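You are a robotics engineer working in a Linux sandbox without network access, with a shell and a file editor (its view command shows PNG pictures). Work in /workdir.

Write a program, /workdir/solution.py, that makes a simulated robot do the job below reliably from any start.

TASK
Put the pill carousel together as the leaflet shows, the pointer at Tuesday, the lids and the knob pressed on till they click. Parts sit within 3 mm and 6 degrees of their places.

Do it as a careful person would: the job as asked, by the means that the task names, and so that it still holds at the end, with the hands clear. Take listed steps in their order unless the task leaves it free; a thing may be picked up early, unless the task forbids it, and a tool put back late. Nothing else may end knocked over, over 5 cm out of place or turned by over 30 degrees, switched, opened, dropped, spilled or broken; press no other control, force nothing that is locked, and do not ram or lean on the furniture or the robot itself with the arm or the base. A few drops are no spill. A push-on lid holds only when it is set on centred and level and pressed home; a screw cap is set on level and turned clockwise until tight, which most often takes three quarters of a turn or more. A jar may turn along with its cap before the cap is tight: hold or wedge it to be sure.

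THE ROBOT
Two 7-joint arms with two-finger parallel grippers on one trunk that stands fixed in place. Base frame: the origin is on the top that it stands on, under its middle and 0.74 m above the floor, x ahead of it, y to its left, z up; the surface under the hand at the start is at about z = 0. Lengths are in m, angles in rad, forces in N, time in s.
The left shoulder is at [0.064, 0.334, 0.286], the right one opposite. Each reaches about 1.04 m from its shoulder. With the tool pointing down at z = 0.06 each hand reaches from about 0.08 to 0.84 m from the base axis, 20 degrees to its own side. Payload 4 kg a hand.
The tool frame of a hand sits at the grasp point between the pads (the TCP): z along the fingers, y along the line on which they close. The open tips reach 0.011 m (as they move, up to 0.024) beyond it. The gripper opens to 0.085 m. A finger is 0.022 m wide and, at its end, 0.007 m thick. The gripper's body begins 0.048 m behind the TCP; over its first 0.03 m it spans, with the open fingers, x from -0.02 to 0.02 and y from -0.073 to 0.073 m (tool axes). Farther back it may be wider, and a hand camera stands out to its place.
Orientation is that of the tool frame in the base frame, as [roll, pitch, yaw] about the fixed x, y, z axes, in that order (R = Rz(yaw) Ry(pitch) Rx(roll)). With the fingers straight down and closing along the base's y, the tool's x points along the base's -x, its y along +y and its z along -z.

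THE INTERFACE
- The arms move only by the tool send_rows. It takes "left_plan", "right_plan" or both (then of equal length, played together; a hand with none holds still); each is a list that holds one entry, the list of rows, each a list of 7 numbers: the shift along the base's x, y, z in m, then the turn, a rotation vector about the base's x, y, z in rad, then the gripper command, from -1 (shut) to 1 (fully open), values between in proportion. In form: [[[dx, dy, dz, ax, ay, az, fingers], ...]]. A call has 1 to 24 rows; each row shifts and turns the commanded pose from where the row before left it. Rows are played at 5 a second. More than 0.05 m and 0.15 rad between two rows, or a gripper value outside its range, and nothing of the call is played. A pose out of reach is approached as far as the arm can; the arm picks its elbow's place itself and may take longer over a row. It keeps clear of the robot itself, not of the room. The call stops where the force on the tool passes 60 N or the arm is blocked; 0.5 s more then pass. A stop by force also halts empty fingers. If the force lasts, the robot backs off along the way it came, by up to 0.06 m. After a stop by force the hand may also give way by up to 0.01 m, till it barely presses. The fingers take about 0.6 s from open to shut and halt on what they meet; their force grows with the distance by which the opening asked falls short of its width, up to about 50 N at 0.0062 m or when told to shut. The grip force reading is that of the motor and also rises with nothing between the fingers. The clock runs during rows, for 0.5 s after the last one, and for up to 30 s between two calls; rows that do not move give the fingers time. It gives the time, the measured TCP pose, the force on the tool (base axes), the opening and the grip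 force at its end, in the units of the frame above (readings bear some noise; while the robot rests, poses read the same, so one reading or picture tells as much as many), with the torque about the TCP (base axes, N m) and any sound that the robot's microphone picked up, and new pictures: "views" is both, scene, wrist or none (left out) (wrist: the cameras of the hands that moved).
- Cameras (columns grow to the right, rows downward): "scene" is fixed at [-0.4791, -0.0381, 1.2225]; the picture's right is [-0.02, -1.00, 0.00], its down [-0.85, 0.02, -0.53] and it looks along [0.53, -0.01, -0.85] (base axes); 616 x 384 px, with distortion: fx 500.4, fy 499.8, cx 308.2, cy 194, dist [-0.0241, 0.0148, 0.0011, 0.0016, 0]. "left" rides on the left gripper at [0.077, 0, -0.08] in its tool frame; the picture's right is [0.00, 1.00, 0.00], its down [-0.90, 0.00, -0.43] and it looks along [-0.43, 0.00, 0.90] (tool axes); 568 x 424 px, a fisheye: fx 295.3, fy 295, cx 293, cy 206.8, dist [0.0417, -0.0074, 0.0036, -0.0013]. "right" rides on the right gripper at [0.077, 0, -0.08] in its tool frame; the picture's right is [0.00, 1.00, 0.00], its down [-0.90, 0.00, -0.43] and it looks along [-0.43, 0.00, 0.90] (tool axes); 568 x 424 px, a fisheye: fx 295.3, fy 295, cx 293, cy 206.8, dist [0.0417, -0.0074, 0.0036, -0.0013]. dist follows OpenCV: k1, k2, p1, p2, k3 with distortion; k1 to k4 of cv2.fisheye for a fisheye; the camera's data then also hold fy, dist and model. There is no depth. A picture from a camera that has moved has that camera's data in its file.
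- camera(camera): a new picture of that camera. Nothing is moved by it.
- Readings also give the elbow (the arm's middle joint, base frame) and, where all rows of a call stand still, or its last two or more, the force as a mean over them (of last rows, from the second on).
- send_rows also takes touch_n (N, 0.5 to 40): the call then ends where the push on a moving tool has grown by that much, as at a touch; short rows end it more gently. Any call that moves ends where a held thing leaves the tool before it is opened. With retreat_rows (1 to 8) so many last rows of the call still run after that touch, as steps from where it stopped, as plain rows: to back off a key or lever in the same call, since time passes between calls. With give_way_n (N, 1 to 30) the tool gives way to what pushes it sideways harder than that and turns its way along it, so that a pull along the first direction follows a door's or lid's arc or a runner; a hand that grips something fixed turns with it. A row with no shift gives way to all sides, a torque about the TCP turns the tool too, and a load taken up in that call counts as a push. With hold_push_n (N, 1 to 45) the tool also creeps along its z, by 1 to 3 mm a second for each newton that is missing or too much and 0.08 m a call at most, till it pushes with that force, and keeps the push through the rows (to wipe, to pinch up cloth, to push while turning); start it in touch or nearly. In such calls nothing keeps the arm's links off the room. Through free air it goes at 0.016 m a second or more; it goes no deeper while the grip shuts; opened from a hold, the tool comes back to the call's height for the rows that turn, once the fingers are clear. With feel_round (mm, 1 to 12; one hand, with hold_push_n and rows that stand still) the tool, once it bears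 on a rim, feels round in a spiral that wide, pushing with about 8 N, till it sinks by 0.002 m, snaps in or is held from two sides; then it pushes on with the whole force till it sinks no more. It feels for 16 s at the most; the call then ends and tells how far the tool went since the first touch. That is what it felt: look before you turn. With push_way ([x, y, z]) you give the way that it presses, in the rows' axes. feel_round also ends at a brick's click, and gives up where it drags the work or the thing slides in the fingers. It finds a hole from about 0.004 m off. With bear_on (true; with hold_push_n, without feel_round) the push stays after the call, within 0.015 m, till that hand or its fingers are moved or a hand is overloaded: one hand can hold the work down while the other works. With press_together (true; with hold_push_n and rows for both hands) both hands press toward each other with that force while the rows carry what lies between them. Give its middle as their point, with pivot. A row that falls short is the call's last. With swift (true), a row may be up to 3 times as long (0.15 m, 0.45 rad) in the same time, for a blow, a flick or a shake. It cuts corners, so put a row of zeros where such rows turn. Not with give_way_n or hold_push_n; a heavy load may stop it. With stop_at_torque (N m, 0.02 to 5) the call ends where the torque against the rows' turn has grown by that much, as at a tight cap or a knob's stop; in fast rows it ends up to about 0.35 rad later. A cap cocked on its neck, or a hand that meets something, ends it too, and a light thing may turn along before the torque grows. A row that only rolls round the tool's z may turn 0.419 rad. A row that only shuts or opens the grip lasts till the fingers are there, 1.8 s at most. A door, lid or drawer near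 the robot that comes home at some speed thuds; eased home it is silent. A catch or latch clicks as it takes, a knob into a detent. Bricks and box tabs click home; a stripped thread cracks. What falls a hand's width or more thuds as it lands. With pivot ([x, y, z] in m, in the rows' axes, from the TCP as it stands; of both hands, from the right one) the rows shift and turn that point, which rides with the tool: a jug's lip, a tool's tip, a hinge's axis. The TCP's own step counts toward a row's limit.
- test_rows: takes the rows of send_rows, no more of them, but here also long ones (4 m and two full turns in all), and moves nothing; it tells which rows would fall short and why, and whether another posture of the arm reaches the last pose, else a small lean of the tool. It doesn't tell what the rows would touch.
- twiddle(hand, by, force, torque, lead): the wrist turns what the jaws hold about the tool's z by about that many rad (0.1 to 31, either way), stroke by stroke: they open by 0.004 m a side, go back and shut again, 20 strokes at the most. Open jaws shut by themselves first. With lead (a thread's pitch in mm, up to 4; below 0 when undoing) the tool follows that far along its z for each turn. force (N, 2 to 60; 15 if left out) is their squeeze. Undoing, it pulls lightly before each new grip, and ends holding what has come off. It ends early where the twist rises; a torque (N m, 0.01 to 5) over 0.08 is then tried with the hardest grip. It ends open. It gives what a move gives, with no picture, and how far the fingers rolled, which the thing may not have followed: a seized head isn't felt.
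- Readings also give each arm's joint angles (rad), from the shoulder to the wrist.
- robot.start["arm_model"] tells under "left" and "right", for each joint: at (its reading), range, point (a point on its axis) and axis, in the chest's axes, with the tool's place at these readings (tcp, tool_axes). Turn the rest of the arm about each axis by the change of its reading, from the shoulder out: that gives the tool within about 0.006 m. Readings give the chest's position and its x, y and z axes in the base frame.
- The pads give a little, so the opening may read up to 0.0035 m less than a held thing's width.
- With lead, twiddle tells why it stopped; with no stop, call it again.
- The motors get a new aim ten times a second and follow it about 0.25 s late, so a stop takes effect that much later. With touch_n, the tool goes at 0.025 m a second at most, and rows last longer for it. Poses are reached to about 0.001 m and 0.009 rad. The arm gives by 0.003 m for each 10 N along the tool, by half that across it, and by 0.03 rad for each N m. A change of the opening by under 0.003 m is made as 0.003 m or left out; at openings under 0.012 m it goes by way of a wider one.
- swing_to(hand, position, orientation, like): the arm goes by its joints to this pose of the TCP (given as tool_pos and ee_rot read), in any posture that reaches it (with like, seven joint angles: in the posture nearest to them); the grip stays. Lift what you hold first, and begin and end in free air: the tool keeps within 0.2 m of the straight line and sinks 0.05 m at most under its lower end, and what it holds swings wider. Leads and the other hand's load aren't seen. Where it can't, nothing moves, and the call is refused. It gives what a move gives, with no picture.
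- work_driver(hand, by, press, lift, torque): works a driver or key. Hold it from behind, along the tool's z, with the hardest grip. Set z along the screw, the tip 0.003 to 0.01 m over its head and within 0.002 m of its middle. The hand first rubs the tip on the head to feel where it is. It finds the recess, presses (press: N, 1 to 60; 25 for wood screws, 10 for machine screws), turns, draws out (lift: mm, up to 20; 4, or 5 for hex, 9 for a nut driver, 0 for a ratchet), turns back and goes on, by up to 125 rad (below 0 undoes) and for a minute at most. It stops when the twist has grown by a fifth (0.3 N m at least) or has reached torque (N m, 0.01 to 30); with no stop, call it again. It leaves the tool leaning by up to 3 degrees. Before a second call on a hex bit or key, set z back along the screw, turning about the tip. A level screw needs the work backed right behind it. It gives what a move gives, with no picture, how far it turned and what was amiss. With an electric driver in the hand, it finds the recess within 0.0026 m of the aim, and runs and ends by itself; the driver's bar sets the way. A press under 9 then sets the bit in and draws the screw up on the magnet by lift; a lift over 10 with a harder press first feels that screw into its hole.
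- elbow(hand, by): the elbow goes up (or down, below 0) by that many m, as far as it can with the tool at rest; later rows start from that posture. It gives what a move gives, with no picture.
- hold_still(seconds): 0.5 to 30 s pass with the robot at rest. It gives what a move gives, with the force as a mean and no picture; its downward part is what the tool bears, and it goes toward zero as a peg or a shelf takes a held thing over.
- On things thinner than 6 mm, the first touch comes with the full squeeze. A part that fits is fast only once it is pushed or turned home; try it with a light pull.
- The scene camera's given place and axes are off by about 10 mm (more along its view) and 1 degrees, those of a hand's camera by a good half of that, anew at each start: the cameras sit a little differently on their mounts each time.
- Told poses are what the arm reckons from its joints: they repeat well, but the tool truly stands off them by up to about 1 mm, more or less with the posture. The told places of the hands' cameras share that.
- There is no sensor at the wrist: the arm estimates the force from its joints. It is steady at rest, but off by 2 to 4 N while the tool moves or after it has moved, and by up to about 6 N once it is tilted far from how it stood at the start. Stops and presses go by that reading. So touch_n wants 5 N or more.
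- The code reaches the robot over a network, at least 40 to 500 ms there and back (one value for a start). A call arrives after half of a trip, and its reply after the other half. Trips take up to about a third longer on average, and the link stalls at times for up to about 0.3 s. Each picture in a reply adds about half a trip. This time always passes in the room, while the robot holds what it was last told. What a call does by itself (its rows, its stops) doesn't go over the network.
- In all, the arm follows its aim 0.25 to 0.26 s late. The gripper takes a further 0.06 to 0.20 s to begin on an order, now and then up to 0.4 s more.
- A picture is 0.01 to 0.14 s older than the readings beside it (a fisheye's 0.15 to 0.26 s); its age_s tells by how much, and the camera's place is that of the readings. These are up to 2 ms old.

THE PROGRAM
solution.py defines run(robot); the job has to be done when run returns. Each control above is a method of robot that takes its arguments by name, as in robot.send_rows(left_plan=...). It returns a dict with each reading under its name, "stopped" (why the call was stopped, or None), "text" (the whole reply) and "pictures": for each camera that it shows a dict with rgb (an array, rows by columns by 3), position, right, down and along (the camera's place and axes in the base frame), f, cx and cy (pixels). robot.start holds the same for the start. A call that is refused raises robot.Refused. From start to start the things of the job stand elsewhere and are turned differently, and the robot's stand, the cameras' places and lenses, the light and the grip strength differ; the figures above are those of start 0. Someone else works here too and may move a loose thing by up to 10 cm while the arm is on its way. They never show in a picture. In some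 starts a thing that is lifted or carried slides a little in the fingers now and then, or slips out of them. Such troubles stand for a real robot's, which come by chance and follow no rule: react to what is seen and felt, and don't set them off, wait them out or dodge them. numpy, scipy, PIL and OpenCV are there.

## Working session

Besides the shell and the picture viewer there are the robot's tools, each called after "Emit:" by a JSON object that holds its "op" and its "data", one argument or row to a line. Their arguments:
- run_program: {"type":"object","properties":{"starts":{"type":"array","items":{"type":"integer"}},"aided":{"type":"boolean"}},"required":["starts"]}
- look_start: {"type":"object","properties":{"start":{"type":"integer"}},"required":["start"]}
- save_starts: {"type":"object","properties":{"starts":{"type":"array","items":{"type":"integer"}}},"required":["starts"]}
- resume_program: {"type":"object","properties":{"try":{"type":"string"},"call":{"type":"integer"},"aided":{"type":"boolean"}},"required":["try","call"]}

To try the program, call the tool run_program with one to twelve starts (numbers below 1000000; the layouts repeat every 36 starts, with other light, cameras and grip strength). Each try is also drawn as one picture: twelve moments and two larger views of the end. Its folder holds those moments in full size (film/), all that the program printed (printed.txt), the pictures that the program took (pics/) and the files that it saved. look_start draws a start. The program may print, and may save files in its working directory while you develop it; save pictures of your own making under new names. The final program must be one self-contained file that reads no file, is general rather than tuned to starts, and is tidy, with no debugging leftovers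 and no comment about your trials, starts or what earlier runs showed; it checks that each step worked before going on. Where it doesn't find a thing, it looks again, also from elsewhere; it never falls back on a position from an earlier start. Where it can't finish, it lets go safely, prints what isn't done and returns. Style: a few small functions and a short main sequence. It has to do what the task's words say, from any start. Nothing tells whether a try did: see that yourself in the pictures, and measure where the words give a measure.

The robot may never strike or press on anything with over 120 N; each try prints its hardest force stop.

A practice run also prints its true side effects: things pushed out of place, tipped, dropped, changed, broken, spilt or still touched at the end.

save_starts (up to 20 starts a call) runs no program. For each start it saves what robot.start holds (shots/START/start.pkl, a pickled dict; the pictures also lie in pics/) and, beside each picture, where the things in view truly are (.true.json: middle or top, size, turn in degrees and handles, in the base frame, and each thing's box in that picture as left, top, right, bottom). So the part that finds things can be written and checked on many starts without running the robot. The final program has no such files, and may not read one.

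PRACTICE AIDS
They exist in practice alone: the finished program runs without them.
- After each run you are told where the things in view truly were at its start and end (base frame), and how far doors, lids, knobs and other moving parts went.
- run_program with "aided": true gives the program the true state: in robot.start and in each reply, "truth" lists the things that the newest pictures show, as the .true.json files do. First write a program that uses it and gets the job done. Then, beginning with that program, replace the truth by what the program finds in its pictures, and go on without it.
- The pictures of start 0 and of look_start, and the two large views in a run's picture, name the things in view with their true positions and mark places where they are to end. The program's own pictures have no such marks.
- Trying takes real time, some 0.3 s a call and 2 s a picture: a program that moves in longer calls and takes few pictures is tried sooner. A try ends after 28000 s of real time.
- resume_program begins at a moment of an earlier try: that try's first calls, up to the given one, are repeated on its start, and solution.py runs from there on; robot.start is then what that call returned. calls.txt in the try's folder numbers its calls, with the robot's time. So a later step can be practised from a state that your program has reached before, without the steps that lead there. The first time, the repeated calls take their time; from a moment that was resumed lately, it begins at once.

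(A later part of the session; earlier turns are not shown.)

```bash
cd /workdir; cat src/p3.py
```

```text
# ------------------------------------------------------------------ what is where

SHOULDERS = {"left": np.array([0.06, 0.33, 0.286]), "right": np.array([0.06, -0.33, 0.286])}
ROBOT_SOLIDS = np.array(  # the arms' feet and the camera mast, as cylinders (x, y, radius, low, high)
    [(*at[:2], radius, low, high) for at in SHOULDERS.values()
     for radius, low, high in ((0.05, 0, 0.24), (0.075, 0.24, 0.34))]
    + [(0, 0, 0.052, 0, 0.05), (0, 0, 0.04, 0, 0.09)]
    + [(x, 0, 0.034, 0.08, 0.125) for x in (-0.09, -0.06, -0.03, 0, 0.02, 0.045)]
    + [(-0.012 - 0.107 * z, 0, 0.028, z, z + 0.2) for z in (0.12, 0.32, 0.52)])
YAWS = np.radians(np.arange(0, 360, 15))
TUMBLES = [Rotation.from_euler("xz", [(tilt, yaw) for yaw in range(first, first + span, 15)], True).as_matrix()
           for tilt, first, span in [(tilt, 0, 360) for tilt in (0, 30, 60, 120, 150, 180)] + [(90, yaw, 60) for yaw in range(0, 360, 60)]]


def centroid(contour):
    m = cv2.moments(contour)
    return np.array([m["m10"], m["m01"]]) / (m["m00"] + 1e-9)


def patches(view):
    """The patches that stand out from the table: the parts that each could be, and its convex outline."""
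    def cleaned(mask):
        return cv2.morphologyEx(mask.astype(np.uint8), cv2.MORPH_OPEN, np.ones((3, 3), np.uint8))

    white = cleaned(view.mask("white") & (view.smooth.min(2) > 0.85))
    free = cleaned(view.mask("table") + view.gripper == 0) > white
    labels = np.max([cleaned(view.mask(day)) * (i + 1) for i, day in enumerate(DAYS)], 0)
    for _ in range(10):
        labels = np.where(free & (labels == 0), cv2.dilate(labels, None), labels)
    groups = [(labels == i + 1, [("pot", day), ("lid", day)]) for i, day in enumerate(DAYS)]
    groups += [(white, [("knob", "white")]), (free & (labels == 0), [("column", "grey"), ("pointer", "black")])]
    taken = np.zeros_like(view.gripper)
    for mask, parts in groups:
        for contour in cv2.findContours(np.uint8(mask > taken), cv2.RETR_EXTERNAL, cv2.CHAIN_APPROX_SIMPLE)[0]:
            if 80 < cv2.contourArea(contour) < 20000:
                hull = cv2.convexHull(contour)
                if len(parts) == 2 and cv2.contourArea(contour) > 0.5 * cv2.contourArea(hull):
                    cv2.fillConvexPoly(taken, hull, 1)
                yield parts, hull.astype(np.float32)


def shade_of(view, patch):
    """How bright a patch is against the table round it; None unless it lies on the table in full view."""
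    filled = cv2.fillConvexPoly(np.zeros_like(view.gripper), patch.astype(np.int32), 1)
    around = cv2.dilate(filled, None, iterations=6) > cv2.dilate(filled, None, iterations=2)
    table, inside = around & view.table, cv2.erode(filled, None, iterations=2) > 0
    cut_off = (patch < 2).any() or (patch > view.size - 3).any() or view.gripper[around].mean() > 0.1
    if cut_off or table.sum() < 0.45 * around.sum() or not inside.any():
        return None
    return np.median(view.smooth[inside].max(1)) / np.median(view.smooth[table].max(1))


def explain(view, patch, shade, kind, colour):
    """How well this part, standing on the table, explains a patch; and its place and axes."""
    cloud, height = corners_of(shape_of(kind, colour)), KINDS[kind].height / 2
    middle = view.on_plane(centroid(patch), height)[0]
    guesses = [(0.0, cloud)]
    if kind == "pointer":
        guesses = [(yaw, cloud @ spin(yaw).T) for yaw in np.arange(0, 2 * np.pi, 0.2)]
    if kind == "column":  # its side takes on the table's colour
        guesses.append((0.0, cloud[cloud[:, 2] > 0]))
    answers = []
    for yaw, points in guesses:
        place = middle * (1, 1, 0)
        for _ in range(4):
            model = cv2.convexHull(view.pixels(points + place).astype(np.float32))
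            place = place + middle - view.on_plane(centroid(model), height)[0]
        shared = cv2.intersectConvexConvex(model, patch)[0]
        answers.append((shared / (cv2.contourArea(model) + cv2.contourArea(patch) - shared), place, yaw))
    overlap, place, yaw = max(answers, key=lambda answer: answer[0])
    odd = np.log(shade / SHADES[colour] / (0.56 if kind == "pot" else 1)) / (0.15 if kind in ("lid", "knob") else 0.3)
    return overlap - 0.05 * (max(odd, -1.2) if kind == "pot" else odd) ** 2, place, spin(yaw), (kind, colour)


def settle(part, views, masks, solids, centre, turns):
    """Fits a part to pictures from a centre and the likeliest of each group of turns: the matches, centres and axes."""
    def under(centre, axes):
        return np.concatenate([mask[view.covered_by(centre + corners @ axes.T) > 0] for view, mask in zip(views, masks)])

    def model(x, axes):
        axes = Rotation.from_rotvec(x[3:]).as_matrix() @ axes
        return [(view, shape, axes, x[:3] - axes @ middle) for view in views]

    shape, middle, answers = shape_of(*part, "fallen"), middle_of(*part), []
    corners = corners_of(shape) - middle
    for group in turns:
        start = max(group, key=lambda axes: np.sum(under(centre, axes) - 0.5))
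        x, share = fit(lambda x: model(x, start), [*centre, 0, 0, 0], np.repeat([0.006, 0.3], 3), solids, (14, 7, 4, 2.5))
        axes = model(x, start)[0][2]
        in_sight = np.mean([view.read(view.gripper, view.pixels(x[:3]), 1) == 0 for view in views]) > 0.6
        answers.append((share * np.sqrt(under(x[:3], axes).mean()) if in_sight else 0, x[:3], axes))
    return answers


def top_votes(views, kind, middle, axes, solids):
    """Above zero if the end that the z axis points to is the top: a pot's dark hollow, a lid's lettered face."""
    votes, radius, ring = 0.0, KINDS[kind].radius, heading(np.arange(48) * np.pi / 24) @ axes.T
    for view, side in itertools.product(views, (1, -1)):
        end = middle + side * axes[:, 2] * KINDS[kind].height / 2
        facing = side * axes[:, 2] @ unit(view.eye - end)
        face = end + np.vstack([r * ring for r in np.arange(0.003, 0.0125, 0.0015)])
        covered = hidden(face, view.eye, solids) | (view.read(view.gripper, view.pixels(face), 1) > 0)
        if facing > 0.3 and covered.mean() < 0.3:
            light = np.log(view.rgb.sum(2) + 0.05)
            rim, within = (np.median(view.read(light, view.pixels(end + (radius - r) * ring))) for r in (0.0012, 0.005))
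            detail = cv2.GaussianBlur(light, (0, 0), 0.9) - cv2.GaussianBlur(light, (0, 0), 2.5)
            letters = view.read(detail, view.pixels(face[~covered])).std()
            mark = ramp(rim - within, 0.05, 0.45) if kind == "pot" else ramp(letters - (rim - within) / 4, 0.0, 0.07)
            log("mark", side, facing, mark)
            votes += side * facing * (mark - 0.5)
    return votes


class Thing:
    """A loose part: the place of its foot, its axes, and whether it stands on the table as it should."""

    def __init__(self, *sight):
        self.votes, self.sights = {}, {}
        if sight:
            self.note(100, *sight)

    def note(self, weight, place, axes, part):
        self.votes[part] = self.votes.get(part, 0) + weight
        if part not in self.sights or weight > 0.6 * self.sights[part][0]:
            self.sights[part] = weight, place, axes
        self.part = self.kind, self.colour = max(self.votes, key=self.votes.get)
        _, self.place, self.axes = self.sights[self.part]
        self.upright = self.axes[2, 2] > 0.999
        self.fallen = not self.upright or self.place[2] > 0.004
        self.corners = self.place + corners_of(shape_of(*self.part, "fallen")) @ self.axes.T
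        self.solid = cylinder_round(self.corners)

    def measure(self, view, solids):
        """Refines its place from its outline; tells whether that was found."""
        def model(x):
            return [(view, shape, spin(x[2]) @ self.axes, self.place + x * (1, 1, 0))]

        shape = shape_of(*self.part, "standing" if self.upright else "fallen")
        turn = 0.2 if self.kind == "pointer" or abs(self.axes[2, 2]) < 0.85 else 1e-6
        reaches, enough = ((6, 4, 2.5), 0.3) if self.fallen else ((20, 10, 5, 2.5), 0.45)
        x, share = fit(model, np.zeros(3), np.array([0.008, 0.008, turn]), solids, reaches)
        log("measure", self.place, x, share, tr(*self.part))
        if share > enough:
            self.note(max(10, self.sights[self.part][0]), model(x)[0][3], model(x)[0][2], self.part)
        return share > enough

    def gone(self, view):
        spots = self.place + 0.009 * heading(np.arange(8) * np.pi / 4) + KINDS[self.kind].height * UP
        return not self.fallen and np.linalg.norm(self.place - view.eye) < 0.55 and view.shows("table", spots).all()

    def width(self, yaw):
        """How wide it is between the pads of a hand with this yaw."""
        return 2 * KINDS[self.kind].radius if self.upright else np.ptp(self.corners @ heading(yaw + np.pi / 2))

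    def grips(self):
        """The points on which the pads may close, each with the hand's yaws for that."""
        (nose, _, up), middle = self.axes.T, np.array([*self.solid[:2], np.mean(self.solid[3:])])
        if self.upright:
            along = bearing_of(nose) + np.radians([0, 20, -20, 180, 160, 200])
            return [(self.place + (KINDS[self.kind].grip + 0.008) * UP, along if self.kind == "pointer" else YAWS)]
        sides = [bearing_of(up) + np.radians([turn, turn + 180]) for turn in ((0, 90) if abs(up[2]) < 0.25 else (0,))]
        return list(itertools.product((middle, middle + 0.004 * UP), [YAWS] if abs(up[2]) > 0.85 and self.kind != "pointer" else sides))


class World:
    """The leaflet, the base (x, y, direction of Tuesday), the loose parts and those already fitted."""

    def __init__(self, leaflet=None):
        self.leaflet, self.base, self.loose, self.fitted = leaflet, None, [], []

    def seat_of(self, kind, colour):
        offset = ring_offset(colour, self.base[2]) if colour in DAYS else 0
        return np.array([*self.base[:2], KINDS[kind].seat]) + offset

    def over_base(self, points):
        return np.linalg.norm(points[..., :2] - self.base[:2], axis=-1) < DISC_RADIUS + 0.02

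    def carousel_solids(self):
        if self.base is None:
            return []
        solids = [(*self.base[:2], 0.005, 0, AXLE_TOP)]
        for kind, colour in self.fitted:
            x, y, z = self.seat_of(kind, colour)
            solids.append((x, y, KINDS[kind].radius, z, z + KINDS[kind].height))
        return solids

    def solids(self, but=()):
        solids = [*ROBOT_SOLIDS, *self.carousel_solids(), *(thing.solid for thing in self.loose if thing not in but)]
        if self.base is not None:
            solids += [(*self.base[:2], DISC_RADIUS, 0, DISC_TOP)]
            solids += [(*self.seat_of("pot", day)[:2], 0.0221, 0, RING_TOP) for day in DAYS]
        return np.array(solids)

    def leaflet_gap(self, points):
        """Distance to the leaflet on its stand, or to the walls round it."""
        x, y, z = np.moveaxis((points - self.leaflet * (1, 1, 0)) @ spin(self.leaflet[2]), -1, 0)
        front = (z * LEAFLET_BACK - x * LEAFLET_TOP) / np.hypot(LEAFLET_BACK, LEAFLET_TOP)
        stand = np.maximum(np.maximum(front, z - LEAFLET_TOP), abs(y) - LEAFLET_HALF)
        return np.minimum(stand - 0.006, np.minimum(WALL_BEHIND_LEAFLET - x, WALL_BESIDE_LEAFLET - abs(y)))

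    def gap(self, centres, radii=0.0, but=()):
        """Room between sets of spheres and all that is known."""
        x, y, radius, low, high = self.solids(but).T
        across = np.hypot(centres[..., 0, None] - x, centres[..., 1, None] - y) - radius
        along = np.maximum(low - centres[..., 2, None], centres[..., 2, None] - high)
        apart = np.hypot(np.maximum(across, 0), np.maximum(along, 0)) + np.minimum(np.maximum(across, along), 0)
        return (np.minimum(apart.min(-1), self.leaflet_gap(centres)) - radii).min(-1)

    def find(self, part):
        things = [thing for thing in self.loose if thing.part == part]
        return max(things, key=lambda thing: thing.votes[part], default=None)

    def forget(self, part):
        self.loose = [thing for thing in self.loose if thing.part != part]

    def seated(self, part):
        return Thing(self.seat_of(*part), spin(self.base[2]), part)

    def is_home(self, thing):
        off, turn = thing.place - self.seat_of(*thing.part), wrap(bearing_of(thing.axes[:, 0]) - self.base[2])
        return thing.upright and np.hypot(*off[:2]) < 0.004 and abs(off[2]) < 0.005 and (thing.kind != "pointer" or abs(turn) < 0.06)

    def sights(self, view):
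        """The patches that lie on the table in full view: what each could be, its outline, place and shade."""
        for parts, patch in patches(view):
            spot = view.on_plane(centroid(patch), 0.01)[0]
            on_leaflet = self.leaflet_gap(np.linspace(spot, view.eye, 50)[:40]).min() < -0.004
            shade = np.linalg.norm(spot - view.eye) < 0.6 and not on_leaflet and shade_of(view, patch)
            if shade:
                yield parts, patch, spot, shade

    def note_parts(self, view):
        """Notes the parts that stand in a picture, and forgets those whose places show bare table."""
        standing, seen = [thing for thing in self.loose if not thing.fallen], []
        for parts, patch, spot, shade in self.sights(view):
            match, place, axes, part = max((explain(view, patch, shade, *part) for part in parts), key=lambda a: a[0])
            if match > 0.55 and self.gap(place[None] + 0.008 * UP, but=standing) > 0:
                same = [t for t in standing + seen if np.linalg.norm(t.place - place) < (0.045 if t.part == part else 0.022)]
                seen.append(same[0] if same else Thing())
                seen[-1].note((match - 0.5) / np.linalg.norm(spot - view.eye) ** 2, place, axes, part)
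        self.loose = list(dict.fromkeys(seen + [thing for thing in self.loose if not thing.gone(view)]))

    def strays(self, part, view):
        """The places of patches that could be this part and are no other that is known."""
        mask = self.unexplained(view, part[1])
        return [spot for parts, patch, spot, _ in self.sights(view) if part in parts
                and np.mean(mask[cv2.fillConvexPoly(np.zeros_like(view.gripper), np.int32(patch), 1) > 0] == 1) > 0.3]

    def unexplained(self, view, colour):
        """A mask of this colour, at half strength where the parts that are known account for it."""
        things = [thing for thing in self.loose if thing is self.find(thing.part)] + [*map(self.seated, self.fitted)]
        known = sum((view.covered_by(thing.corners) for thing in things if thing.colour == colour), view.gripper)
        mask = cv2.morphologyEx(view.mask(colour), cv2.MORPH_CLOSE, None, iterations=3)
        return np.float32(np.where(cv2.dilate(known, None, iterations=3), 0.5 * (mask | view.gripper), mask))

    def at_rest(self, part, centre, axes):
        """From 0 to 1: how likely it is that a part lies so, on something and not in it."""
        corners = Thing(centre - axes @ middle_of(*part), axes, part).corners
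        lowest, squarely = corners[:, 2].min(), abs(np.sin(2 * np.arccos(np.clip(axes[2, 2], -1, 1)))) < 0.3
        borne = ramp(min(lowest, self.gap(corners)), 0.016, 0.005) * ramp(lowest, -0.012, -0.002)
        return borne * (self.gap(centre[None]) > -0.006) * (1 if squarely or part[0] == "knob" else 0.9)

    def note_fallen(self, part, views, spot):
        """Seeks a part that may lie any way up round a spot, in pictures from several sides; tells if it is there."""
        masks = [self.unexplained(view, part[1]) for view in views]
        solids = [solid for solid in self.solids() if solid[4] > RING_TOP]
        grid = np.mgrid[-0.15:0.15:0.005, -0.15:0.15:0.005, 0.005:0.085:0.005].reshape(3, -1).T + (*spot[:2], 0)
        blobs = [cv2.GaussianBlur(mask, (0, 0), 6) - 0.7 * cv2.GaussianBlur(mask, (0, 0), 25) for mask in masks]
        votes = sum(view.read(blob, view.pixels(grid)) for view, blob in zip(views, blobs))
        votes *= self.gap(grid[:, None]) > -0.006
        found = settle(part, views, masks, solids, self.seat_of(*part) + middle_of(*part), [[np.eye(3)]])
        for _ in range(3):
            place = grid[votes.argmax()]
            votes[np.linalg.norm(grid - place, axis=1) < 0.03] = -1
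            found += settle(part, views, masks, solids, place, TUMBLES)
        found = [(match * self.at_rest(part, centre, axes), centre, axes) for match, centre, axes in found]
        log("fallen", [(round(float(f[0]), 2), round(np.degrees(np.arccos(f[2][2, 2])))) for f in sorted(found, key=lambda f: -f[0])[:4]], tr(*part))
        match, centre, axes = max(found, key=lambda answer: answer[0])
        if match < 0.4:
            return False
        top = top_votes(views, part[0], centre, axes, solids) if part[0] in ("pot", "lid") else axes[2, 2]
        axes = axes * (1, -1, -1) if top < 0 and part[0] != "knob" else axes
        if abs(axes[2, 2]) > 0.975:
            axes = spin(bearing_of(axes[:, 0])) * (1, np.sign(axes[2, 2]), np.sign(axes[2, 2]))
        place = centre - axes @ middle_of(*part)
        levels = np.array([0, DISC_TOP, RING_TOP, KINDS[part[0]].seat, 0.058, 0.062])
        if axes[2, 2] > 0.999 and abs(levels - place[2]).min() < 0.005:
            place[2] = levels[abs(levels - place[2]).argmin()]
        self.loose = [thing for thing in self.loose if np.linalg.norm(thing.place - place) > 0.02 or thing.colour != part[1]]
        self.loose.append(Thing(place, axes, part))
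        log("located", match, centre, axes[:, 2])
        return True

    def guess_base(self, view):
        """The rough place and turn of the base, from its white rim and its coloured rings; or None."""
        grid = np.stack(np.meshgrid(np.arange(0.08, 0.56, 0.008), np.arange(-0.3, 0.36, 0.008), DISC_TOP), -1)
        grid, out = grid.reshape(-1, 1, 3), heading(np.arange(24) * np.pi / 12)
        votes = (view.shows("white", grid + 0.102 * out) & view.shows("table", grid + 0.122 * out)).sum(1)
        middle, yaws = grid[votes == votes.max()].mean((0, 1)), np.radians(np.arange(0, 360, 3))
        walls = np.vstack([radius * out + 0.01 * UP for radius in (0.018, 0.021)])
        hits = sum(view.shows(day, middle + ring_offset(day, yaws)[:, None] + walls).mean(1) for day in DAYS)
        return np.array([*middle[:2], yaws[hits.argmax()]]) if votes.max() >= 10 and hits.max() > 0.7 else None

    def note_base(self, view, held=()):
        """Measures the base where it was, or else where it seems to be now; tells whether it was found."""
        shape, known = base_shape(self.fitted), self.base
        for afresh in (False, True):
            self.base = self.guess_base(view) if afresh else known
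            if self.base is not None:
                x, share = fit(lambda x: [(view, shape, spin(x[3]), x[:3])], np.insert(self.base, 2, 0),
                               np.array([0.005, 0.005, 0.002, 0.05]), [*self.carousel_solids(), *held],
                               (16, 8, 4, 2.5) if afresh else (8, 4, 2.5))
                log("base", x, share)
                if share > 0.45:
                    self.base = x[[0, 1, 3]]
                    return True
        self.base = known
        return False
```

```bash
cd /workdir; cat src/p4.py
```

```text
# ------------------------------------------------------------------ moving
# A pose is (x, y, z, yaw, tilt): yaw is the side that the camera is on, and tilt swings the fingers toward it.

WRIST, CAMERA = 0.31, np.array([0.077, 0.0, -0.08])
ROW_SHIFT, ROW_TURN = 0.044, 0.13


class Trouble(Exception):
    """A step did not work out."""


def tool_axes(poses):
    return spin(poses[..., 3], -poses[..., 4]) * (1, -1, -1)


def poses_at(point, in_tool, yaws, tilts):
    """The poses, for all these yaws and tilts, that bring a point given in the tool frame to this point."""
    yaws, tilts = (a.ravel() for a in np.meshgrid(yaws, tilts))
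    poses = np.c_[np.zeros((len(yaws), 3)), yaws, tilts]
    poses[:, :3] = point - tool_axes(poses) @ in_tool
    return poses


def shifted(pose, shift):
    return np.concatenate([pose[..., :3] + shift, pose[..., 3:]], -1)


def backed(pose, distance):
    return shifted(pose, -distance * tool_axes(pose)[..., 2])


def line(*stops):
    """A path of straight stretches through these poses."""
    return np.vstack([stops[0], *(np.linspace(a, [*b[:3], a[3] + wrap(b[3] - a[3]), b[4]], 12)
                                  for a, b in zip(stops, stops[1:]))])


def paced(path, shift=ROW_SHIFT, most=999):
    """Poses along a path, about as far apart as a row may go."""
    path = np.c_[path[:, :3], np.unwrap(path[:, 3]), path[:, 4]]
    steps = np.diff(path, axis=0)
    cost = np.maximum(np.linalg.norm(steps[:, :3], axis=1) / shift, np.linalg.norm(steps[:, 3:], axis=1) / ROW_TURN)
    cost = np.r_[0, np.cumsum(cost + 1e-6)]
    marks = np.linspace(0, cost[-1], min(int(np.ceil(cost[-1])), most) + 1)[1:]
    return np.stack([np.interp(marks, cost, column) for column in path.T], 1)


def hand_spheres(opening):
    """The fingers, gripper, camera and wrist as spheres (x, y, z, radius) in the tool frame."""
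    tip, pad = tip_reach(opening), opening / 2
    finger = [(x, pad + 0.004, tip - 0.004, 0.004) for x in (-0.007, 0, 0.007)]
    finger += [(x, pad + 0.006, tip - z, 0.006) for x in (-0.005, 0.005) for z in (0.012, 0.022)]
    finger += [(0, pad + 0.011, tip - 0.035, 0.011), (0, pad + 0.016, tip - 0.055, 0.019), (0, 0.045, -0.07, 0.028)]
    body = [(0, 0, -0.075, 0.028), (0, 0, -0.12, 0.045), (0.08, 0, -0.095, 0.03), (0.045, 0, -0.12, 0.03),
            (0, 0, -0.18, 0.062), (0, 0, -0.25, 0.048), (0, 0, -WRIST, 0.055)]
    return np.array(finger + [(x, -y, z, r) for x, y, z, r in finger] + body)


class Hand:
    """One arm with its gripper and camera. All hands share the newest reply of the robot."""

    def __init__(self, name, robot, replies, world):
        self.name, self.robot, self.replies, self.world = name, robot, replies, world
        self.side, self.shoulder = (1 if name == "left" else -1), SHOULDERS[name]
        self.opening, self.load, self.parked, self.raised, self.clicked = 0.085, None, False, False, False
        self.mount, self.tint = np.zeros(6), None

    def reading(self, what):
        return np.array(self.replies[-1][f"{self.name}_{what}"])

    def frame(self):
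        return self.reading("tool_pos"), Rotation.from_euler("xyz", self.reading("ee_rot")).as_matrix()

    def pose(self):
        tcp, axes = self.frame()
        yaw = np.arctan2(axes[0, 1], -axes[1, 1])
        return np.array([*tcp, yaw, np.arctan2(axes[:, 2] @ heading(yaw), -axes[2, 2])])

    def view(self):
        view = View(self.replies[-1]["pictures"][self.name], self.tint, self.mount)
        view.hide_gripper(*self.frame(), self.reading("width"))
        self.tint = view.tint
        return view

    def look(self):
        self.send(still=2, views="wrist")
        return self.view()

    def polar(self, poses):
        """Bearing and distance of the wrist from the shoulder, height, yaw against that bearing, and tilt."""
        x, y, _ = np.moveaxis(backed(poses, WRIST)[..., :3] - self.shoulder, -1, 0)
        bearing = np.arctan2(y, x)
        return np.stack([bearing, np.hypot(x, y), poses[..., 2], wrap(poses[..., 3] - bearing), poses[..., 4]], -1)

    def unpolar(self, polar):
        bearing, distance, height, twist, tilt = np.moveaxis(polar, -1, 0)
        yaw = bearing + twist
        at = self.shoulder + distance[..., None] * heading(bearing) + WRIST * np.sin(tilt)[..., None] * heading(yaw)
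        return np.stack([at[..., 0], at[..., 1], height, yaw, tilt], -1)

    def reaches(self, poses):
        stretch = np.linalg.norm(backed(poses, WRIST)[..., :3] - self.shoulder, axis=-1)
        bearing, distance, _, twist, _ = np.moveaxis(self.polar(poses), -1, 0)
        return (stretch > 0.262) & (stretch < 0.69) & (distance > 0.19) & (abs(twist) < 2.8) & (abs(bearing) < 2.85)

    def elbows(self, poses):
        """Roughly where the elbow is in these poses."""
        bearing, distance, height, twist, tilt = self.polar(poses).T
        ahead = 0.77 * distance - 0.57 * (height + WRIST * np.cos(tilt)) + 0.12
        aside = -0.35 * np.sin(tilt) * np.sin(twist)
        return self.shoulder + ahead[:, None] * heading(bearing) + aside[:, None] * heading(bearing + np.pi / 2) + 0.35 * UP

    def spheres(self, opening=None, loaded=True):
        spheres = hand_spheres(self.opening if opening is None else opening)
        if loaded and self.load is not None:
            spheres = np.vstack([spheres, np.insert(self.load.corners()[::4], 3, 0, axis=1)])
        return spheres

    def gap(self, poses, opening=None, but=(), loaded=True):
        """Room round the hand, its load and the elbow in each of these poses."""
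        spheres = self.spheres(opening, loaded)
        centres = poses[:, None, :3] + spheres[:, :3] @ tool_axes(poses).transpose(0, 2, 1)
        bulky = spheres[:, 3] > 0.018
        over_table = (centres[:, bulky, 2] - spheres[bulky, 3]).min(1)
        from_walls = self.world.leaflet_gap(self.elbows(poses)) - 0.11
        return np.min([self.world.gap(centres, spheres[:, 3], but), over_table, from_walls], 0)

    def route(self, goal, height, bulge):
        """A path that rises to a height, swings round the shoulder with a bulge to one side, and comes down."""
        start = self.pose()
        tops = np.array([start, goal])
        tops[:, 2] = np.maximum(tops[:, 2], height)
        first, last = self.polar(tops)
        last_joint = -self.side * self.reading("joint angles")[6]
        first[3] = last_joint + wrap(first[3] - last_joint)
        aside = bulge * np.sin(np.linspace(0, np.pi, 60))[:, None] * heading(bearing_of(goal - start) + np.pi / 2)
        swing = shifted(self.unpolar(np.linspace(first, last, 60)), aside)
        return np.vstack([line(start, tops[0]), swing, line(tops[1], goal)]), not bulge or self.reaches(swing).all()

    def routes(self, goal):
        """The best clear paths to a pose: low ones, and with a load those that skirt the carousel."""
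        def cost(path):
            steps = np.linalg.norm(np.diff(path[:, :3], axis=0), axis=1)
            return steps.sum() + 4 * path[:, 2].max() + (4 * steps[self.world.over_base(path[1:])].sum() if self.load else 0)

        ends = np.array([self.pose(), goal])
        needed = min(0.012, self.gap(ends).min() - 0.003)
        heights = np.unique(np.maximum((0, 0.11, 0.135, 0.17, 0.23, 0.34), ends[:, 2].min()))
        ways = itertools.product(heights, (0, 0.07, -0.07, 0.14, -0.14) if self.load else (0,))
        paths = sorted((path for path, fine in (self.route(goal, *way) for way in ways) if fine), key=cost)
        return itertools.islice((path for path in paths if self.gap(path).min() > needed), 4)

    def rows(self, poses):
        tcp, axes = self.frame()
        frames = np.concatenate([axes[None], tool_axes(poses)])
        turns = Rotation.from_matrix(frames[1:] @ frames[:-1].transpose(0, 2, 1)).as_rotvec()
        shifts = np.diff(np.vstack([tcp, poses[:, :3]]), axis=0)
        return [[*row, self.finger_order()] for row in np.c_[shifts, turns].tolist()]

    def finger_order(self):
        return float(np.clip(2 * self.opening / 0.085 - 1, -1, 1))

    def can_follow(self, path):
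        reply = self.robot.test_rows(**{f"{self.name}_plan": [self.rows(paced(path, most=24))]})
        log("test", reply["text"][:200])
        return "fall short" not in reply["text"]

    def send(self, rows=(), still=0, **options):
        rows = list(rows) + [[0.0] * 6 + [self.finger_order()]] * still
        views = options.pop("views", "none")
        while rows:
            plan, rows = rows[:24], rows[24:]
            reply = self.robot.send_rows(**{f"{self.name}_plan": [plan]}, views="none" if rows else views, **options)
            self.replies[:] = [reply]
            self.clicked |= bool(re.search("heard:.*(snap|click)", reply["text"]))
            if reply["stopped"]:
                break
        return self.replies[-1]

    def follow(self, path, shift=ROW_SHIFT, **options):
        """Moves along a path that should be free: gently with a load, and in pieces while the elbow is near a wall."""
        poses, self.parked = paced(path, min(shift, 0.025) if self.load else shift), False
        while len(poses):
            count = int(max((self.world.leaflet_gap(self.reading("elbow")) - 0.1) / 0.015, 5))
            piece, poses, self.raised = poses[:count], poses[count:], False
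            reply = self.send(self.rows(piece), **options)
            if reply["stopped"] or np.linalg.norm(self.reading("tool_pos") - piece[-1, :3]) > 0.02:
                raise Trouble(f"the {self.name} hand did not get there: {reply['stopped'] or 'out of reach'}")
            if len(poses):
                self.raise_elbow()

    def move(self, *poses, **options):
        self.follow(line(self.pose(), *poses), **options)

    def line_up(self, pose):
        """Comes down to a pose in steps that trim away what the joints' friction leaves."""
        for step, height in enumerate((0.009, 0.005, 0.003, 0.001, 0.0)):
            self.move(shifted(pose, height * UP), still=1)
            if step and np.linalg.norm(self.reading("tool_pos")[:2] - pose[:2]) < 0.0004:
                break
        log("lined up", step, 1000 * (self.reading("tool_pos") - pose[:3]))

    def lower(self, height):
        """Goes straight down until the tool touches; tells how far over the given height that was."""
        way = self.reading("tool_pos")[2] - height + 0.005
        count = int(way / 0.003) + 1
        self.send([[0.0, 0.0, float(-way / count), 0.0, 0.0, 0.0, self.finger_order()]] * count, touch_n=7)
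        return self.reading("tool_pos")[2] - height

    def push(self, force, **options):
        self.send(still=4, hold_push_n=force, push_way=[0.0, 0.0, -1.0], **options)
        return self.reading("tool_pos")[2]

    def raise_elbow(self):
        """Brings an elbow that has swung out sideways back over the line from shoulder to wrist."""
        aside = (self.reading("elbow") - self.shoulder) @ heading(self.polar(self.pose())[0] + np.pi / 2)
        if abs(aside) > 0.06 and not self.raised:
            self.replies[:] = [self.robot.elbow(hand=self.name, by=0.2)]
            log("elbow", aside, (self.reading("elbow") - self.shoulder) @ heading(self.polar(self.pose())[0] + np.pi / 2), self.world.leaflet_gap(self.reading("elbow")))
        self.raised = True

    def set_fingers(self, opening):
        self.opening = opening
        self.send(still=3)

    def grip(self, width):
        for squeeze in (0.004, 0.008):
            self.set_fingers(max(width - squeeze, 0))
            if self.holds():
                break

    def let_go(self, back):
        self.set_fingers(max(self.opening, self.reading("width") - 0.003) + 0.012)
        self.load = None
        self.move(backed(self.pose(), back), shift=0.03)

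    def holds(self):
        return self.reading("gripper_force") > 5 and 0.0005 < self.reading("width") - self.opening < 0.009
```

```bash
cd /workdir; cat src/p5.py
```

```text
# ------------------------------------------------------------------ the job

FIRST_LOOKS = {"left": [(0.42, 0.36), (0.18, 0.2)], "right": [(0.42, -0.3), (0.16, -0.17)]}
MORE_LOOKS = [(0.3, 0.03), (0.2, 0.5), (0.5, 0.5), (0.02, 0.17), (0.42, 0.03), (0.2, -0.5), (0.45, -0.5), (0.62, -0.3),
              (0.02, -0.17), (-0.1, -0.05), (-0.1, 0.05), (0.6, 0.33), (0.0, 0.48), (0.0, -0.48)]
ALL_LOOKS = MORE_LOOKS + FIRST_LOOKS["left"] + FIRST_LOOKS["right"]
STEPS = ([("column", "grey")] + [(kind, day) for kind in ("pot", "lid") for day in LEAFLET_ORDER]
         + [("pointer", "black"), ("knob", "white")])
TILTS, PUT_DOWN_TILTS = (0, 0.3, -0.3, 0.55, -0.55, 0.8, 1.05, 1.3), (-0.55, 1.05)
HOVER = 0.07

Option = namedtuple("Option", "cost hand pose then")  # then: the poses that are to follow


class Load:
    """A part in the fingers, with its foot and axes in the tool frame; exact if it was taken upright."""

    def __init__(self, thing, tcp, axes):
        self.part = self.kind, self.colour = thing.part
        self.exact, self.foot, self.axes = thing.upright, (thing.place - tcp) @ axes, axes.T @ thing.axes
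        across = self.corners()[:, 1]
        self.foot[1] = 0 if self.exact else self.foot[1] - (across.min() + across.max()) / 2
        self.tilt = upright_tilt(self.axes[:, 2])

    def corners(self):
        return self.foot + corners_of(shape_of(*self.part, "fallen")) @ self.axes.T

    def nose(self):
        """Where it points, from the hand's yaw, when it is held upright."""
        return bearing_of(tool_axes(np.array([0, 0, 0, 0, self.tilt])) @ self.axes[:, 0])

    def thing(self, tcp, axes):
        return Thing(tcp + axes @ self.foot, axes @ self.axes, self.part)

    def measure(self, view, tcp, axes):
        """Finds how it sits in the fingers now. Its depth in them is kept unless it has clearly slid."""
        def model(x):
            return [(view, shape, axes @ self.axes @ spin(x[3]), tcp + axes @ x[:3])]

        shape, turn = shape_of(*self.part, "held"), 0.1 if self.kind == "pointer" else 1e-6
        slid, kept = (fit(model, [*self.foot, 0], np.array([0.002, 0.001, depth, turn]), reaches=(12, 6, 3, 2.5))
                      for depth in (0.003, 0.0001))
        log("load", 1000 * self.foot, 1000 * (slid[0][:3] - self.foot), slid[1], 1000 * (kept[0][:3] - self.foot), kept[1], kept[0][3], true_load(self, tcp, axes))
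        deeper = slid[0][2] - self.foot[2] > (0.005 if self.kind == "pot" else 0.0015)
        x, share = slid if slid[1] > kept[1] + (-0.05 if deeper else 0.2) else kept
        self.exact = share > 0.45
        if self.exact:
            self.foot, self.axes = x[:3], self.axes @ spin(x[3])
        return self.exact


def upright_tilt(up):
    """The hand's tilt at which a held part is upright, from the part's z axis in the tool frame."""
    return np.arctan2(up[..., 0], -up[..., 2])


def lean_left(thing, poses):
    """How far from upright a part that is taken in these poses can be put down again."""
    up = thing.axes[:, 2] @ tool_axes(poses)
    beyond = upright_tilt(up) - np.clip(upright_tilt(up), *PUT_DOWN_TILTS)
    return np.arccos(np.clip(np.cos(beyond) * np.hypot(up[:, 0], up[:, 2]), -1, 1))


def grasps(thing, point, yaws, tilt):
    """Poses in which the pads pinch a part at a point, or higher if the tips need that to stay over its foot."""
    height = max(point[2], thing.solid[3] + 0.002 + 0.011 * abs(np.sin(tilt)) + 0.008 * np.cos(tilt))
    return poses_at(np.array([*point[:2], height]), (tip_reach(thing.width(yaws[0])) - 0.008) * UP, yaws, tilt)


def carry_heights(kind):
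    return [height for height in (0.058, 0.074, 0.096) if height > KINDS[kind].mouth + 0.013]


def opening_for(thing, yaw):
    return min(thing.width(yaw) + (0.01 if thing.solid[3] > 0.008 else 0.016), 0.085)


class Job:
    def __init__(self, robot):
        self.robot, self.replies, self.world = robot, [robot.start], World()
        self.hands = [Hand(name, robot, self.replies, self.world) for name in SHOULDERS]
        self.views = [hand.view() for hand in self.hands] + [View(robot.start["pictures"]["scene"])]
        self.world.leaflet = find_leaflet(self.views)
        self.failures, self.dice, self.last_place = 0, np.random.default_rng(0), None

    # ---- getting about

    def park(self, hand):
        hand.raise_elbow()
        twist = np.clip(hand.polar(hand.pose())[3], -1.6, 1.6)
        places = ((0.7, 0.3), (0.3, 0.28), (0.7, 0.22), (-0.2, 0.28), (0.2, 0.21), (-0.6, 0.28), (1.6, 0.25))
        spots = hand.unpolar(np.array([(hand.side * bearing, distance, 0.31, turn, 0)
                                       for bearing, distance in places for turn in (twist, np.copysign(2.4, twist))]))
        for spot in spots[hand.gap(spots) > 0.015]:
            for path in hand.routes(spot):
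                if hand.can_follow(path):
                    hand.follow(path)
                    hand.parked = True
                    return
        raise Trouble(f"the {hand.name} hand cannot get out of the way")

    def go(self, options):
        """Moves to the cheapest of these options that the arm can reach, and returns it."""
        for option in sorted(options, key=lambda option: option.cost)[:40]:
            hand = option.hand
            for other in self.hands:
                if other is not hand and not other.parked:
                    self.park(other)
            hand.raise_elbow()
            for path in hand.routes(option.pose):
                if hand.can_follow(np.vstack([path, line(option.pose, *option.then)])):
                    log("go", hand.name, option.cost, option.pose, path[:, 2].max())
                    hand.follow(path)
                    return option
        raise Trouble("there is no way to it")

    def effort(self, hand, poses):
        """A cost for the way to these poses and for awkward postures there; varied after failures."""
        now, there = hand.polar(hand.pose()), hand.polar(poses)
        stretch = np.linalg.norm(backed(poses, WRIST)[:, :3] - hand.shoulder, axis=1)
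        awkward = 0.5 * ramp(abs(there[:, 3]), 2.2, 2.8) + 0.4 * ramp(stretch, 0.3, 0.262) + 0.6 * ramp(stretch, 0.55, 0.69)
        awkward += 1.5 * (np.sin(there[:, 3]) * np.sin(there[:, 4])) ** 2
        variety = np.clip(self.failures - 1, 0, 2) * self.dice.random(len(poses))
        return 0.1 * abs(there - now)[:, [0, 3]].sum(1) + 0.2 * hand.parked + awkward + variety

    def options(self, hand, poses, costs, room):
        """Options for those of the poses that a hand reaches with this much room."""
        fine = hand.reaches(poses) & (hand.gap(poses) > room)
        return [Option(cost, hand, pose, []) for cost, pose in zip(costs[fine], poses[fine])]

    # ---- looking

    def picture_of(self, spot, hands=None, distance=0.38, unlike=()):
        """Takes a picture of what lies round a spot: from above, or from another side than some earlier views."""
        spot, options = np.array([*spot[:2], 0.01]), []
        if self.world.leaflet_gap(spot) < -0.04:
            raise Trouble("that spot is out of sight")
        poses = poses_at(spot, CAMERA + distance * np.array([-0.2, 0, 0.98]), YAWS, (0.2, 0, 0.45, -0.25, -0.5, 0.8))
        eyes = poses[:, :3] + tool_axes(poses) @ CAMERA
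        cost = 2.0 * (self.world.gap(np.linspace(spot, eyes, 20, axis=1)[:, 4:]) < 0.005)
        apart = [np.linalg.norm(unit(eyes - spot) - unit(view.eye - spot), axis=1) for view in unlike]
        cost += -5 * np.min(apart, 0) if unlike else 2 * abs(poses[:, 4] - 0.2)
        for hand in hands or self.hands:
            options += self.options(hand, poses, cost + self.effort(hand, poses), 0.02)
        return self.go(options).hand.look()

    def look_at(self, spot, hands=None):
        view = self.picture_of(spot, hands)
        if self.world.base is None or self.world.over_base(np.array(spot)):
            self.world.note_base(view)
        self.world.note_parts(view)
        self.views.append(view)

    def search(self, found, spots, hands=None):
        for spot in spots:
            if found():
                break
            with contextlib.suppress(Trouble):
                self.look_at(spot, hands)
        return found()

    def calibrate(self, hand):
        """Finds how a camera sits on its mount, from pictures of the base with the hand turned several ways."""
        views, world = [], self.world
        way = 1 if hand.polar(hand.pose())[3] < 0 else -1
        for twist, aim in 2 * [(-2.2, (0.04, 0.04, 0.19)), (-0.75, (0.0, -0.035, 0.125)),
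                               (0.75, (0.03, 0.035, 0.125)), (2.2, (0.01, -0.04, 0.19))]:
            poses = np.vstack([poses_at(np.array([*world.base[:2], up]), aim, YAWS, 0.0) for up in (0, 0.05, 0.11)])
            self.go(self.options(hand, poses, 2 * abs(hand.polar(poses)[:, 3] - way * twist) + 8 * poses[:, 2], 0.015))
            views.append(hand.look())
            guess = world.guess_base(views[-1])
            if guess is not None and np.linalg.norm(guess[:2] - world.base[:2]) > 0.025:
                world.base, views = guess, views[-1:]
            if len(views) == 4:
                break
        shape = base_shape()
        x, share = fit(lambda x: [(copy.copy(v).remount(x[:6]), shape, spin(x[8]), x[6:] * (1, 1, 0)) for v in views],
                       [*hand.mount, *world.base], np.array([0.005] * 3 + [0.008] * 3 + [0.01, 0.01, 0.1]),
                       world.carousel_solids(), (24, 12, 6, 3, 2.5))
        log("calibrate", hand.name, x, share, tr("base", "carousel"))
        if share > 0.7:
            hand.mount, world.base = x[:6], x[6:]
        return share > 0.7

    def survey(self):
        """Finds the base, calibrates both cameras on it and notes where the parts are."""
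        world = self.world
        for hand in self.hands:
            if not self.search(lambda: world.base is not None, ALL_LOOKS, [hand]):
                raise Trouble("the base is nowhere to be seen")
            for self.failures in range(5):
                with contextlib.suppress(Trouble):
                    if self.calibrate(hand):
                        break
                    self.look_at(world.base[:2], [hand])
            else:
                raise Trouble("the base cannot be measured")
            world.loose = [] if hand is self.hands[0] else world.loose
            self.search(lambda: False, FIRST_LOOKS[hand.name], [hand])
        self.search(lambda: all(map(world.find, STEPS)), MORE_LOOKS)
        world.leaflet = find_leaflet(self.views)

    def locate(self, part, spot):
        """Looks for a part round a spot from four sides, and again if it lies far from there; None if it is not there."""
        for _ in range(2):
            views = []
            self.world.forget(part)
            for _ in range(4):
                with contextlib.suppress(Trouble):
                    views.append(self.picture_of(spot, distance=0.24, unlike=views))
            if views and self.world.over_base(spot):
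                self.world.note_base(views[0])
            dump("locate", self, part, spot, len(views))
            if len(views) < 2 or not self.world.note_fallen(part, views, spot):
                return None
            thing = self.world.find(part)
            if np.linalg.norm(thing.place[:2] - spot[:2]) < 0.06:
                break
            spot = thing.place
        return thing

    def seek(self, part):
        """Finds a part that may lie any way up, beginning where it was last known."""
        near = self.last_place[:2]
        for spot in [near, *sorted(ALL_LOOKS, key=lambda spot: np.linalg.norm(spot - near))]:
            with contextlib.suppress(Trouble):
                for place in self.world.strays(part, self.picture_of(spot)) + [near] * (spot is near):
                    if thing := self.locate(part, place):
                        return thing
        raise Trouble("it is nowhere to be seen")

    # ---- taking

    def seat_poses(self, hand, part, yaws, tilt):
        """Poses in which a hand holds a part in its seat, the room round the fingers there, and which will do."""
        seated = self.world.seated(part)
        poses = grasps(seated, seated.grips()[0][0], yaws, tilt)
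        but = [thing for thing in self.world.loose if thing.part == part]
        gap = hand.gap(poses, seated.width(0) + 0.008, but, loaded=False)
        return poses, gap, hand.reaches(poses) & (gap > 0.001) & (abs(tilt) < 0.6)

    def grasp_options(self, thing, hands, tilts):
        """Ways to take a part: best with room to spare, and so that it can go straight to its seat or be stood up."""
        options, turn = [], self.world.base[2] - bearing_of(thing.axes[:, 0])
        for (point, yaws), hand, tilt in itertools.product(thing.grips(), hands, tilts):
            poses, opening = grasps(thing, point, yaws, tilt), opening_for(thing, yaws[0])
            gap = np.min([hand.gap(backed(poses, d), opening, [thing]) for d in (0, 0.02, 0.045, HOVER)], 0)
            cost = self.effort(hand, poses) + 3 * ramp(gap, 0.012, 0.0) + 2 * abs(tilt) + 20 * point[2]
            if not thing.upright:
                cost += 5 * lean_left(thing, poses)
            elif thing.kind == "pointer":
                cost += 2.0 * ~self.seat_poses(hand, thing.part, yaws + turn, tilt)[2]
            else:
                cost += 2.0 * ~self.seat_poses(hand, thing.part, yaws, tilt)[2].any()
            fine = hand.reaches(poses) & (gap > 0.002)
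            options += [Option(c, hand, backed(pose, HOVER), [pose]) for c, pose in zip(cost[fine], poses[fine])]
        return options

    def approach(self, thing):
        """Brings a hand over a part and measures the part from there; returns the hand and its pose for the grasp."""
        def distance(option):
            return np.linalg.norm(option.pose[:3] - hover[:3]) + 0.05 * abs(wrap(option.pose[3] - hover[3]))

        world, self.last_place = self.world, thing.place
        _, hand, hover, _ = self.go(self.grasp_options(thing, self.hands, TILTS))
        hand.opening = opening_for(thing, hover[3])
        view = hand.look()
        world.note_parts(view)
        if thing is not world.find(thing.part) or not thing.measure(view, world.solids([thing])):
            world.forget(thing.part)
            if not (thing.fallen or self.failures):
                self.look_at(self.last_place, [hand])
            raise Trouble("it is not where it was")
        option = min(self.grasp_options(thing, [hand], [hover[4]]), key=distance, default=None)
        if option is None or distance(option) > 0.02:
            raise Trouble("it has to be taken another way")
        return hand, option.then[0]

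    def take(self, thing):
        """Picks a part up and returns the hand that holds it."""
        hand, pose = self.approach(thing)
        hand.opening = opening_for(thing, pose[3])
        hand.move(backed(pose, 0.045), shift=0.018)
        feeling = {"touch_n": 10} if thing.fallen else {}
        hand.send(hand.rows(paced(line(hand.pose(), pose), 0.018)), still=1, **feeling)
        hand.grip(thing.width(pose[3]))
        log("width", hand.reading("width"), hand.opening, hand.reading("gripper_force"), 1000 * (hand.reading("tool_pos") - pose[:3]))
        hand.load, hand.clicked = Load(thing, *hand.frame()), False
        self.world.forget(thing.part)
        if not hand.holds():
            raise Trouble("the fingers missed it")
        self.lift(hand)
        return hand

    def lift(self, hand):
        """Lifts the held part clear of all round it: straight up if there is room, else back along the fingers."""
        pose = hand.pose()
        height = carry_heights(hand.load.kind)[-1 if self.world.over_base(pose) else 0]
        top = shifted(pose, max(height - hand.load.thing(*hand.frame()).solid[3], 0.002) * UP)
        gaps, clear = hand.gap(line(pose, top), loaded=False), shifted(pose, 0.012 * UP)
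        hand.move(*([top] if gaps.min() > min(gaps[0], 0.004) - 0.002 else [clear, backed(clear, HOVER)]))

    def set_aside(self, hand):
        """Puts the held part down, as upright as can be, on a free spot from which it can be taken to its seat."""
        world, load, options = self.world, hand.load, []
        tilt = load.tilt if load.exact else np.clip(load.tilt, *PUT_DOWN_TILTS)
        spheres = hand.spheres()
        height = max(1.25 * spheres[:, 3] - spheres[:, :3] @ tool_axes(np.array([0, 0, 0, 0, tilt]))[2])
        fitters = [other for other in self.hands if self.seat_poses(other, load.part, YAWS, 0.0)[2].any()]
        for x, y in itertools.product(np.arange(0.12, 0.5, 0.03), np.arange(-0.36, 0.37, 0.03)):
            spot = np.array([x, y, 0])
            room, upright = world.gap(spot[None] + 0.01 * UP), poses_at(spot + 0.01 * UP, 0 * UP, YAWS, 0.0)
            if room > 0.045 and any(other.reaches(upright).sum() > 8 for other in fitters or self.hands):
                poses = poses_at(spot, load.foot, YAWS[::2], tilt)
                poses[:, 2] = height
                cost = self.effort(hand, poses) + 2 * ramp(room, 0.09, 0.04) + np.linalg.norm(spot - hand.pose()[:3])
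                fine = hand.reaches(poses) & (hand.gap(poses, hand.opening + 0.012) > 0.002)
                options += [Option(c, hand, shifted(pose, 0.058 * UP), [pose])
                            for c, pose in zip(cost[fine], poses[fine])]
        hand.move(shifted(self.go(options).then[0], 0.01 * UP))
        hand.lower(height)
        thing, held = load.thing(*hand.frame()), hand.holds()
        self.last_place = thing.place
        if load.exact and held:
            world.loose.append(Thing(thing.place * (1, 1, 0), spin(bearing_of(thing.axes[:, 0])), load.part))
        hand.let_go(HOVER)

    def free_hands(self):
        """Gets the hands empty and clear."""
        for hand in self.hands:
            if hand.load is not None and hand.holds():
                self.lift(hand)
                self.set_aside(hand)
            elif hand.load is not None:
                self.last_place = hand.pose()[:3]
                hand.let_go(HOVER)

    # ---- fitting

    def seat_options(self, hand):
        """Ways to a pose from which the camera sees both the held part and its seat."""
        world, load, options = self.world, hand.load, []
        yaws = [world.base[2] - load.nose()] if load.kind == "pointer" else YAWS
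        poses, gap, fine = self.seat_poses(hand, load.part, yaws, load.tilt)
        costs = self.effort(hand, poses) + 2 * ramp(gap, 0.014, 0.002)
        for height in carry_heights(load.kind):
            above = shifted(poses, (height - KINDS[load.kind].seat) * UP)
            looks = shifted(above, -0.035 * heading(poses[:, 3]))
            room = np.min([hand.gap(at) for at in (looks, (looks + above) / 2, above)], 0)
            good = fine & hand.reaches(looks) & (room > 0.008)
            options += [Option(costs[i] + 10 * height, hand, looks[i], [above[i], poses[i]]) for i in np.flatnonzero(good)]
        return options

    def aim(self, hand):
        """Carries the held part next to its seat and returns the pose in which it is home."""
        world, load = self.world, hand.load
        for _ in range(4):
            yaw = self.go(self.seat_options(hand)).pose[3]
            view, expected = hand.look(), world.base
            if not (hand.holds() and load.measure(view, *hand.frame())):
                raise Trouble("it has slipped in the fingers")
            if not world.note_base(view, [load.thing(*hand.frame()).solid]):
                self.look_at(world.base[:2], [hand])
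            elif np.linalg.norm(world.base[:2] - expected[:2]) < 0.01:
                yaw = world.base[2] - load.nose() if load.kind == "pointer" else yaw
                return poses_at(world.seat_of(*load.part), load.foot, yaw, load.tilt)[0]
        raise Trouble("the base cannot be measured")

    def set_in(self, hand):
        """Lowers the held part into its seat, feeling round if it bears on the rim; tells whether it went in."""
        kind, home = KINDS[hand.load.kind], self.aim(hand)
        hand.move(shifted(home, (hand.pose()[2] - home[2]) * UP))
        hand.line_up(shifted(home, (kind.mouth - kind.seat + 0.004) * UP))
        left = hand.lower(home[2])
        log("touch", 1000 * (hand.reading("tool_pos") - home[:3]), hand.reading("ft_force"))
        if left > 0.0045 and hand.holds():
            left = hand.push(12, feel_round=3) - home[2]
            log("feel", 1000 * (hand.reading("tool_pos") - home[:3]), hand.reading("ft_force"), extra(self.replies[-1]))
        if not hand.holds():
            raise Trouble("it slipped from the fingers")
        if abs(left) > 0.0045:
            self.lift(hand)
        return abs(left) <= 0.0045

    def fit_in(self, hand):
        """Sets the held part in and lets go. What has no click to tell that it is home is checked in a picture."""
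        world, part = self.world, hand.load.part
        if not (self.set_in(hand) or self.set_in(hand)):
            raise Trouble("it does not go in")
        thing, self.last_place = world.seated(part), world.seat_of(*part)
        hand.let_go(0.025 if part[0] in CLICKING else HOVER)
        if part[0] not in CLICKING:
            view = hand.look()
            world.note_base(view, [thing.solid])
            thing = world.seated(part)
            if not (thing.measure(view, world.solids()) and world.is_home(thing)):
                raise Trouble("it does not sit right")
        world.loose.append(thing)

    def press(self, thing):
        """Presses on a lid or the knob with the shut finger tips until it clicks; tells whether it has."""
        if any(hand.clicked for hand in self.hands):
            return True
        poses = poses_at(thing.place + (KINDS[thing.kind].height + 0.014) * UP, tip_reach(0) * UP, YAWS, (0.0, 0.3))
        _, hand, pose, _ = self.go([option for hand in self.hands for option in
                                    self.options(hand, poses, self.effort(hand, poses) + 5 * poses[:, 4], 0.004)])
        hand.set_fingers(0.0)
        left = hand.lower(pose[2] - 0.014)
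        log("top", 1000 * left)
        for force in (24, 35, 45):
            if not hand.clicked:
                z = hand.push(force)
                log("press", force, 1000 * (z - pose[2] + 0.014), hand.reading("ft_force"), hand.clicked)
        hand.move(shifted(pose, 0.025 * UP))
        return hand.clicked

    def do(self, part):
        """Does whatever a part needs next, until it is in place."""
        world = self.world
        self.failures, self.last_place = 0, world.seat_of(*part)
        for hand in self.hands:
            hand.clicked = False
        for _ in range(14):
            try:
                self.free_hands()
                thing = world.find(part) or self.seek(part)
                if world.is_home(thing) and (part[0] not in CLICKING or self.press(thing)):
                    world.forget(part)
                    world.fitted.append(part)
                    return
                hand = self.take(thing)
                if hand.load.exact and self.seat_options(hand):
                    self.fit_in(hand)
            except (Trouble, self.robot.Refused) as trouble:
                print(f"{part[1]} {part[0]}: {trouble}")
                self.failures += 1
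        raise Trouble(f"the {part[1]} {part[0]} could not be fitted")

    def finish(self):
        """Puts down what is still held and takes both hands away."""
        with contextlib.suppress(Trouble, self.robot.Refused):
            self.free_hands()
        for hand in self.hands:
            with contextlib.suppress(Trouble, self.robot.Refused):
                if hand.load is not None:
                    hand.lower(0.0)
                    hand.let_go(HOVER)
                if not hand.parked:
                    self.park(hand)


def run(robot):
    job = Job(robot)
    try:
        job.survey()
        for part in STEPS:
            log("=====", *part)
            job.do(part)
    except (Trouble, robot.Refused) as trouble:
        left = [f"{colour} {kind}" for kind, colour in STEPS if (kind, colour) not in job.world.fitted]
        print(f"Stopped: {trouble}. Not fitted: {', '.join(left)}.")
    job.finish()
```

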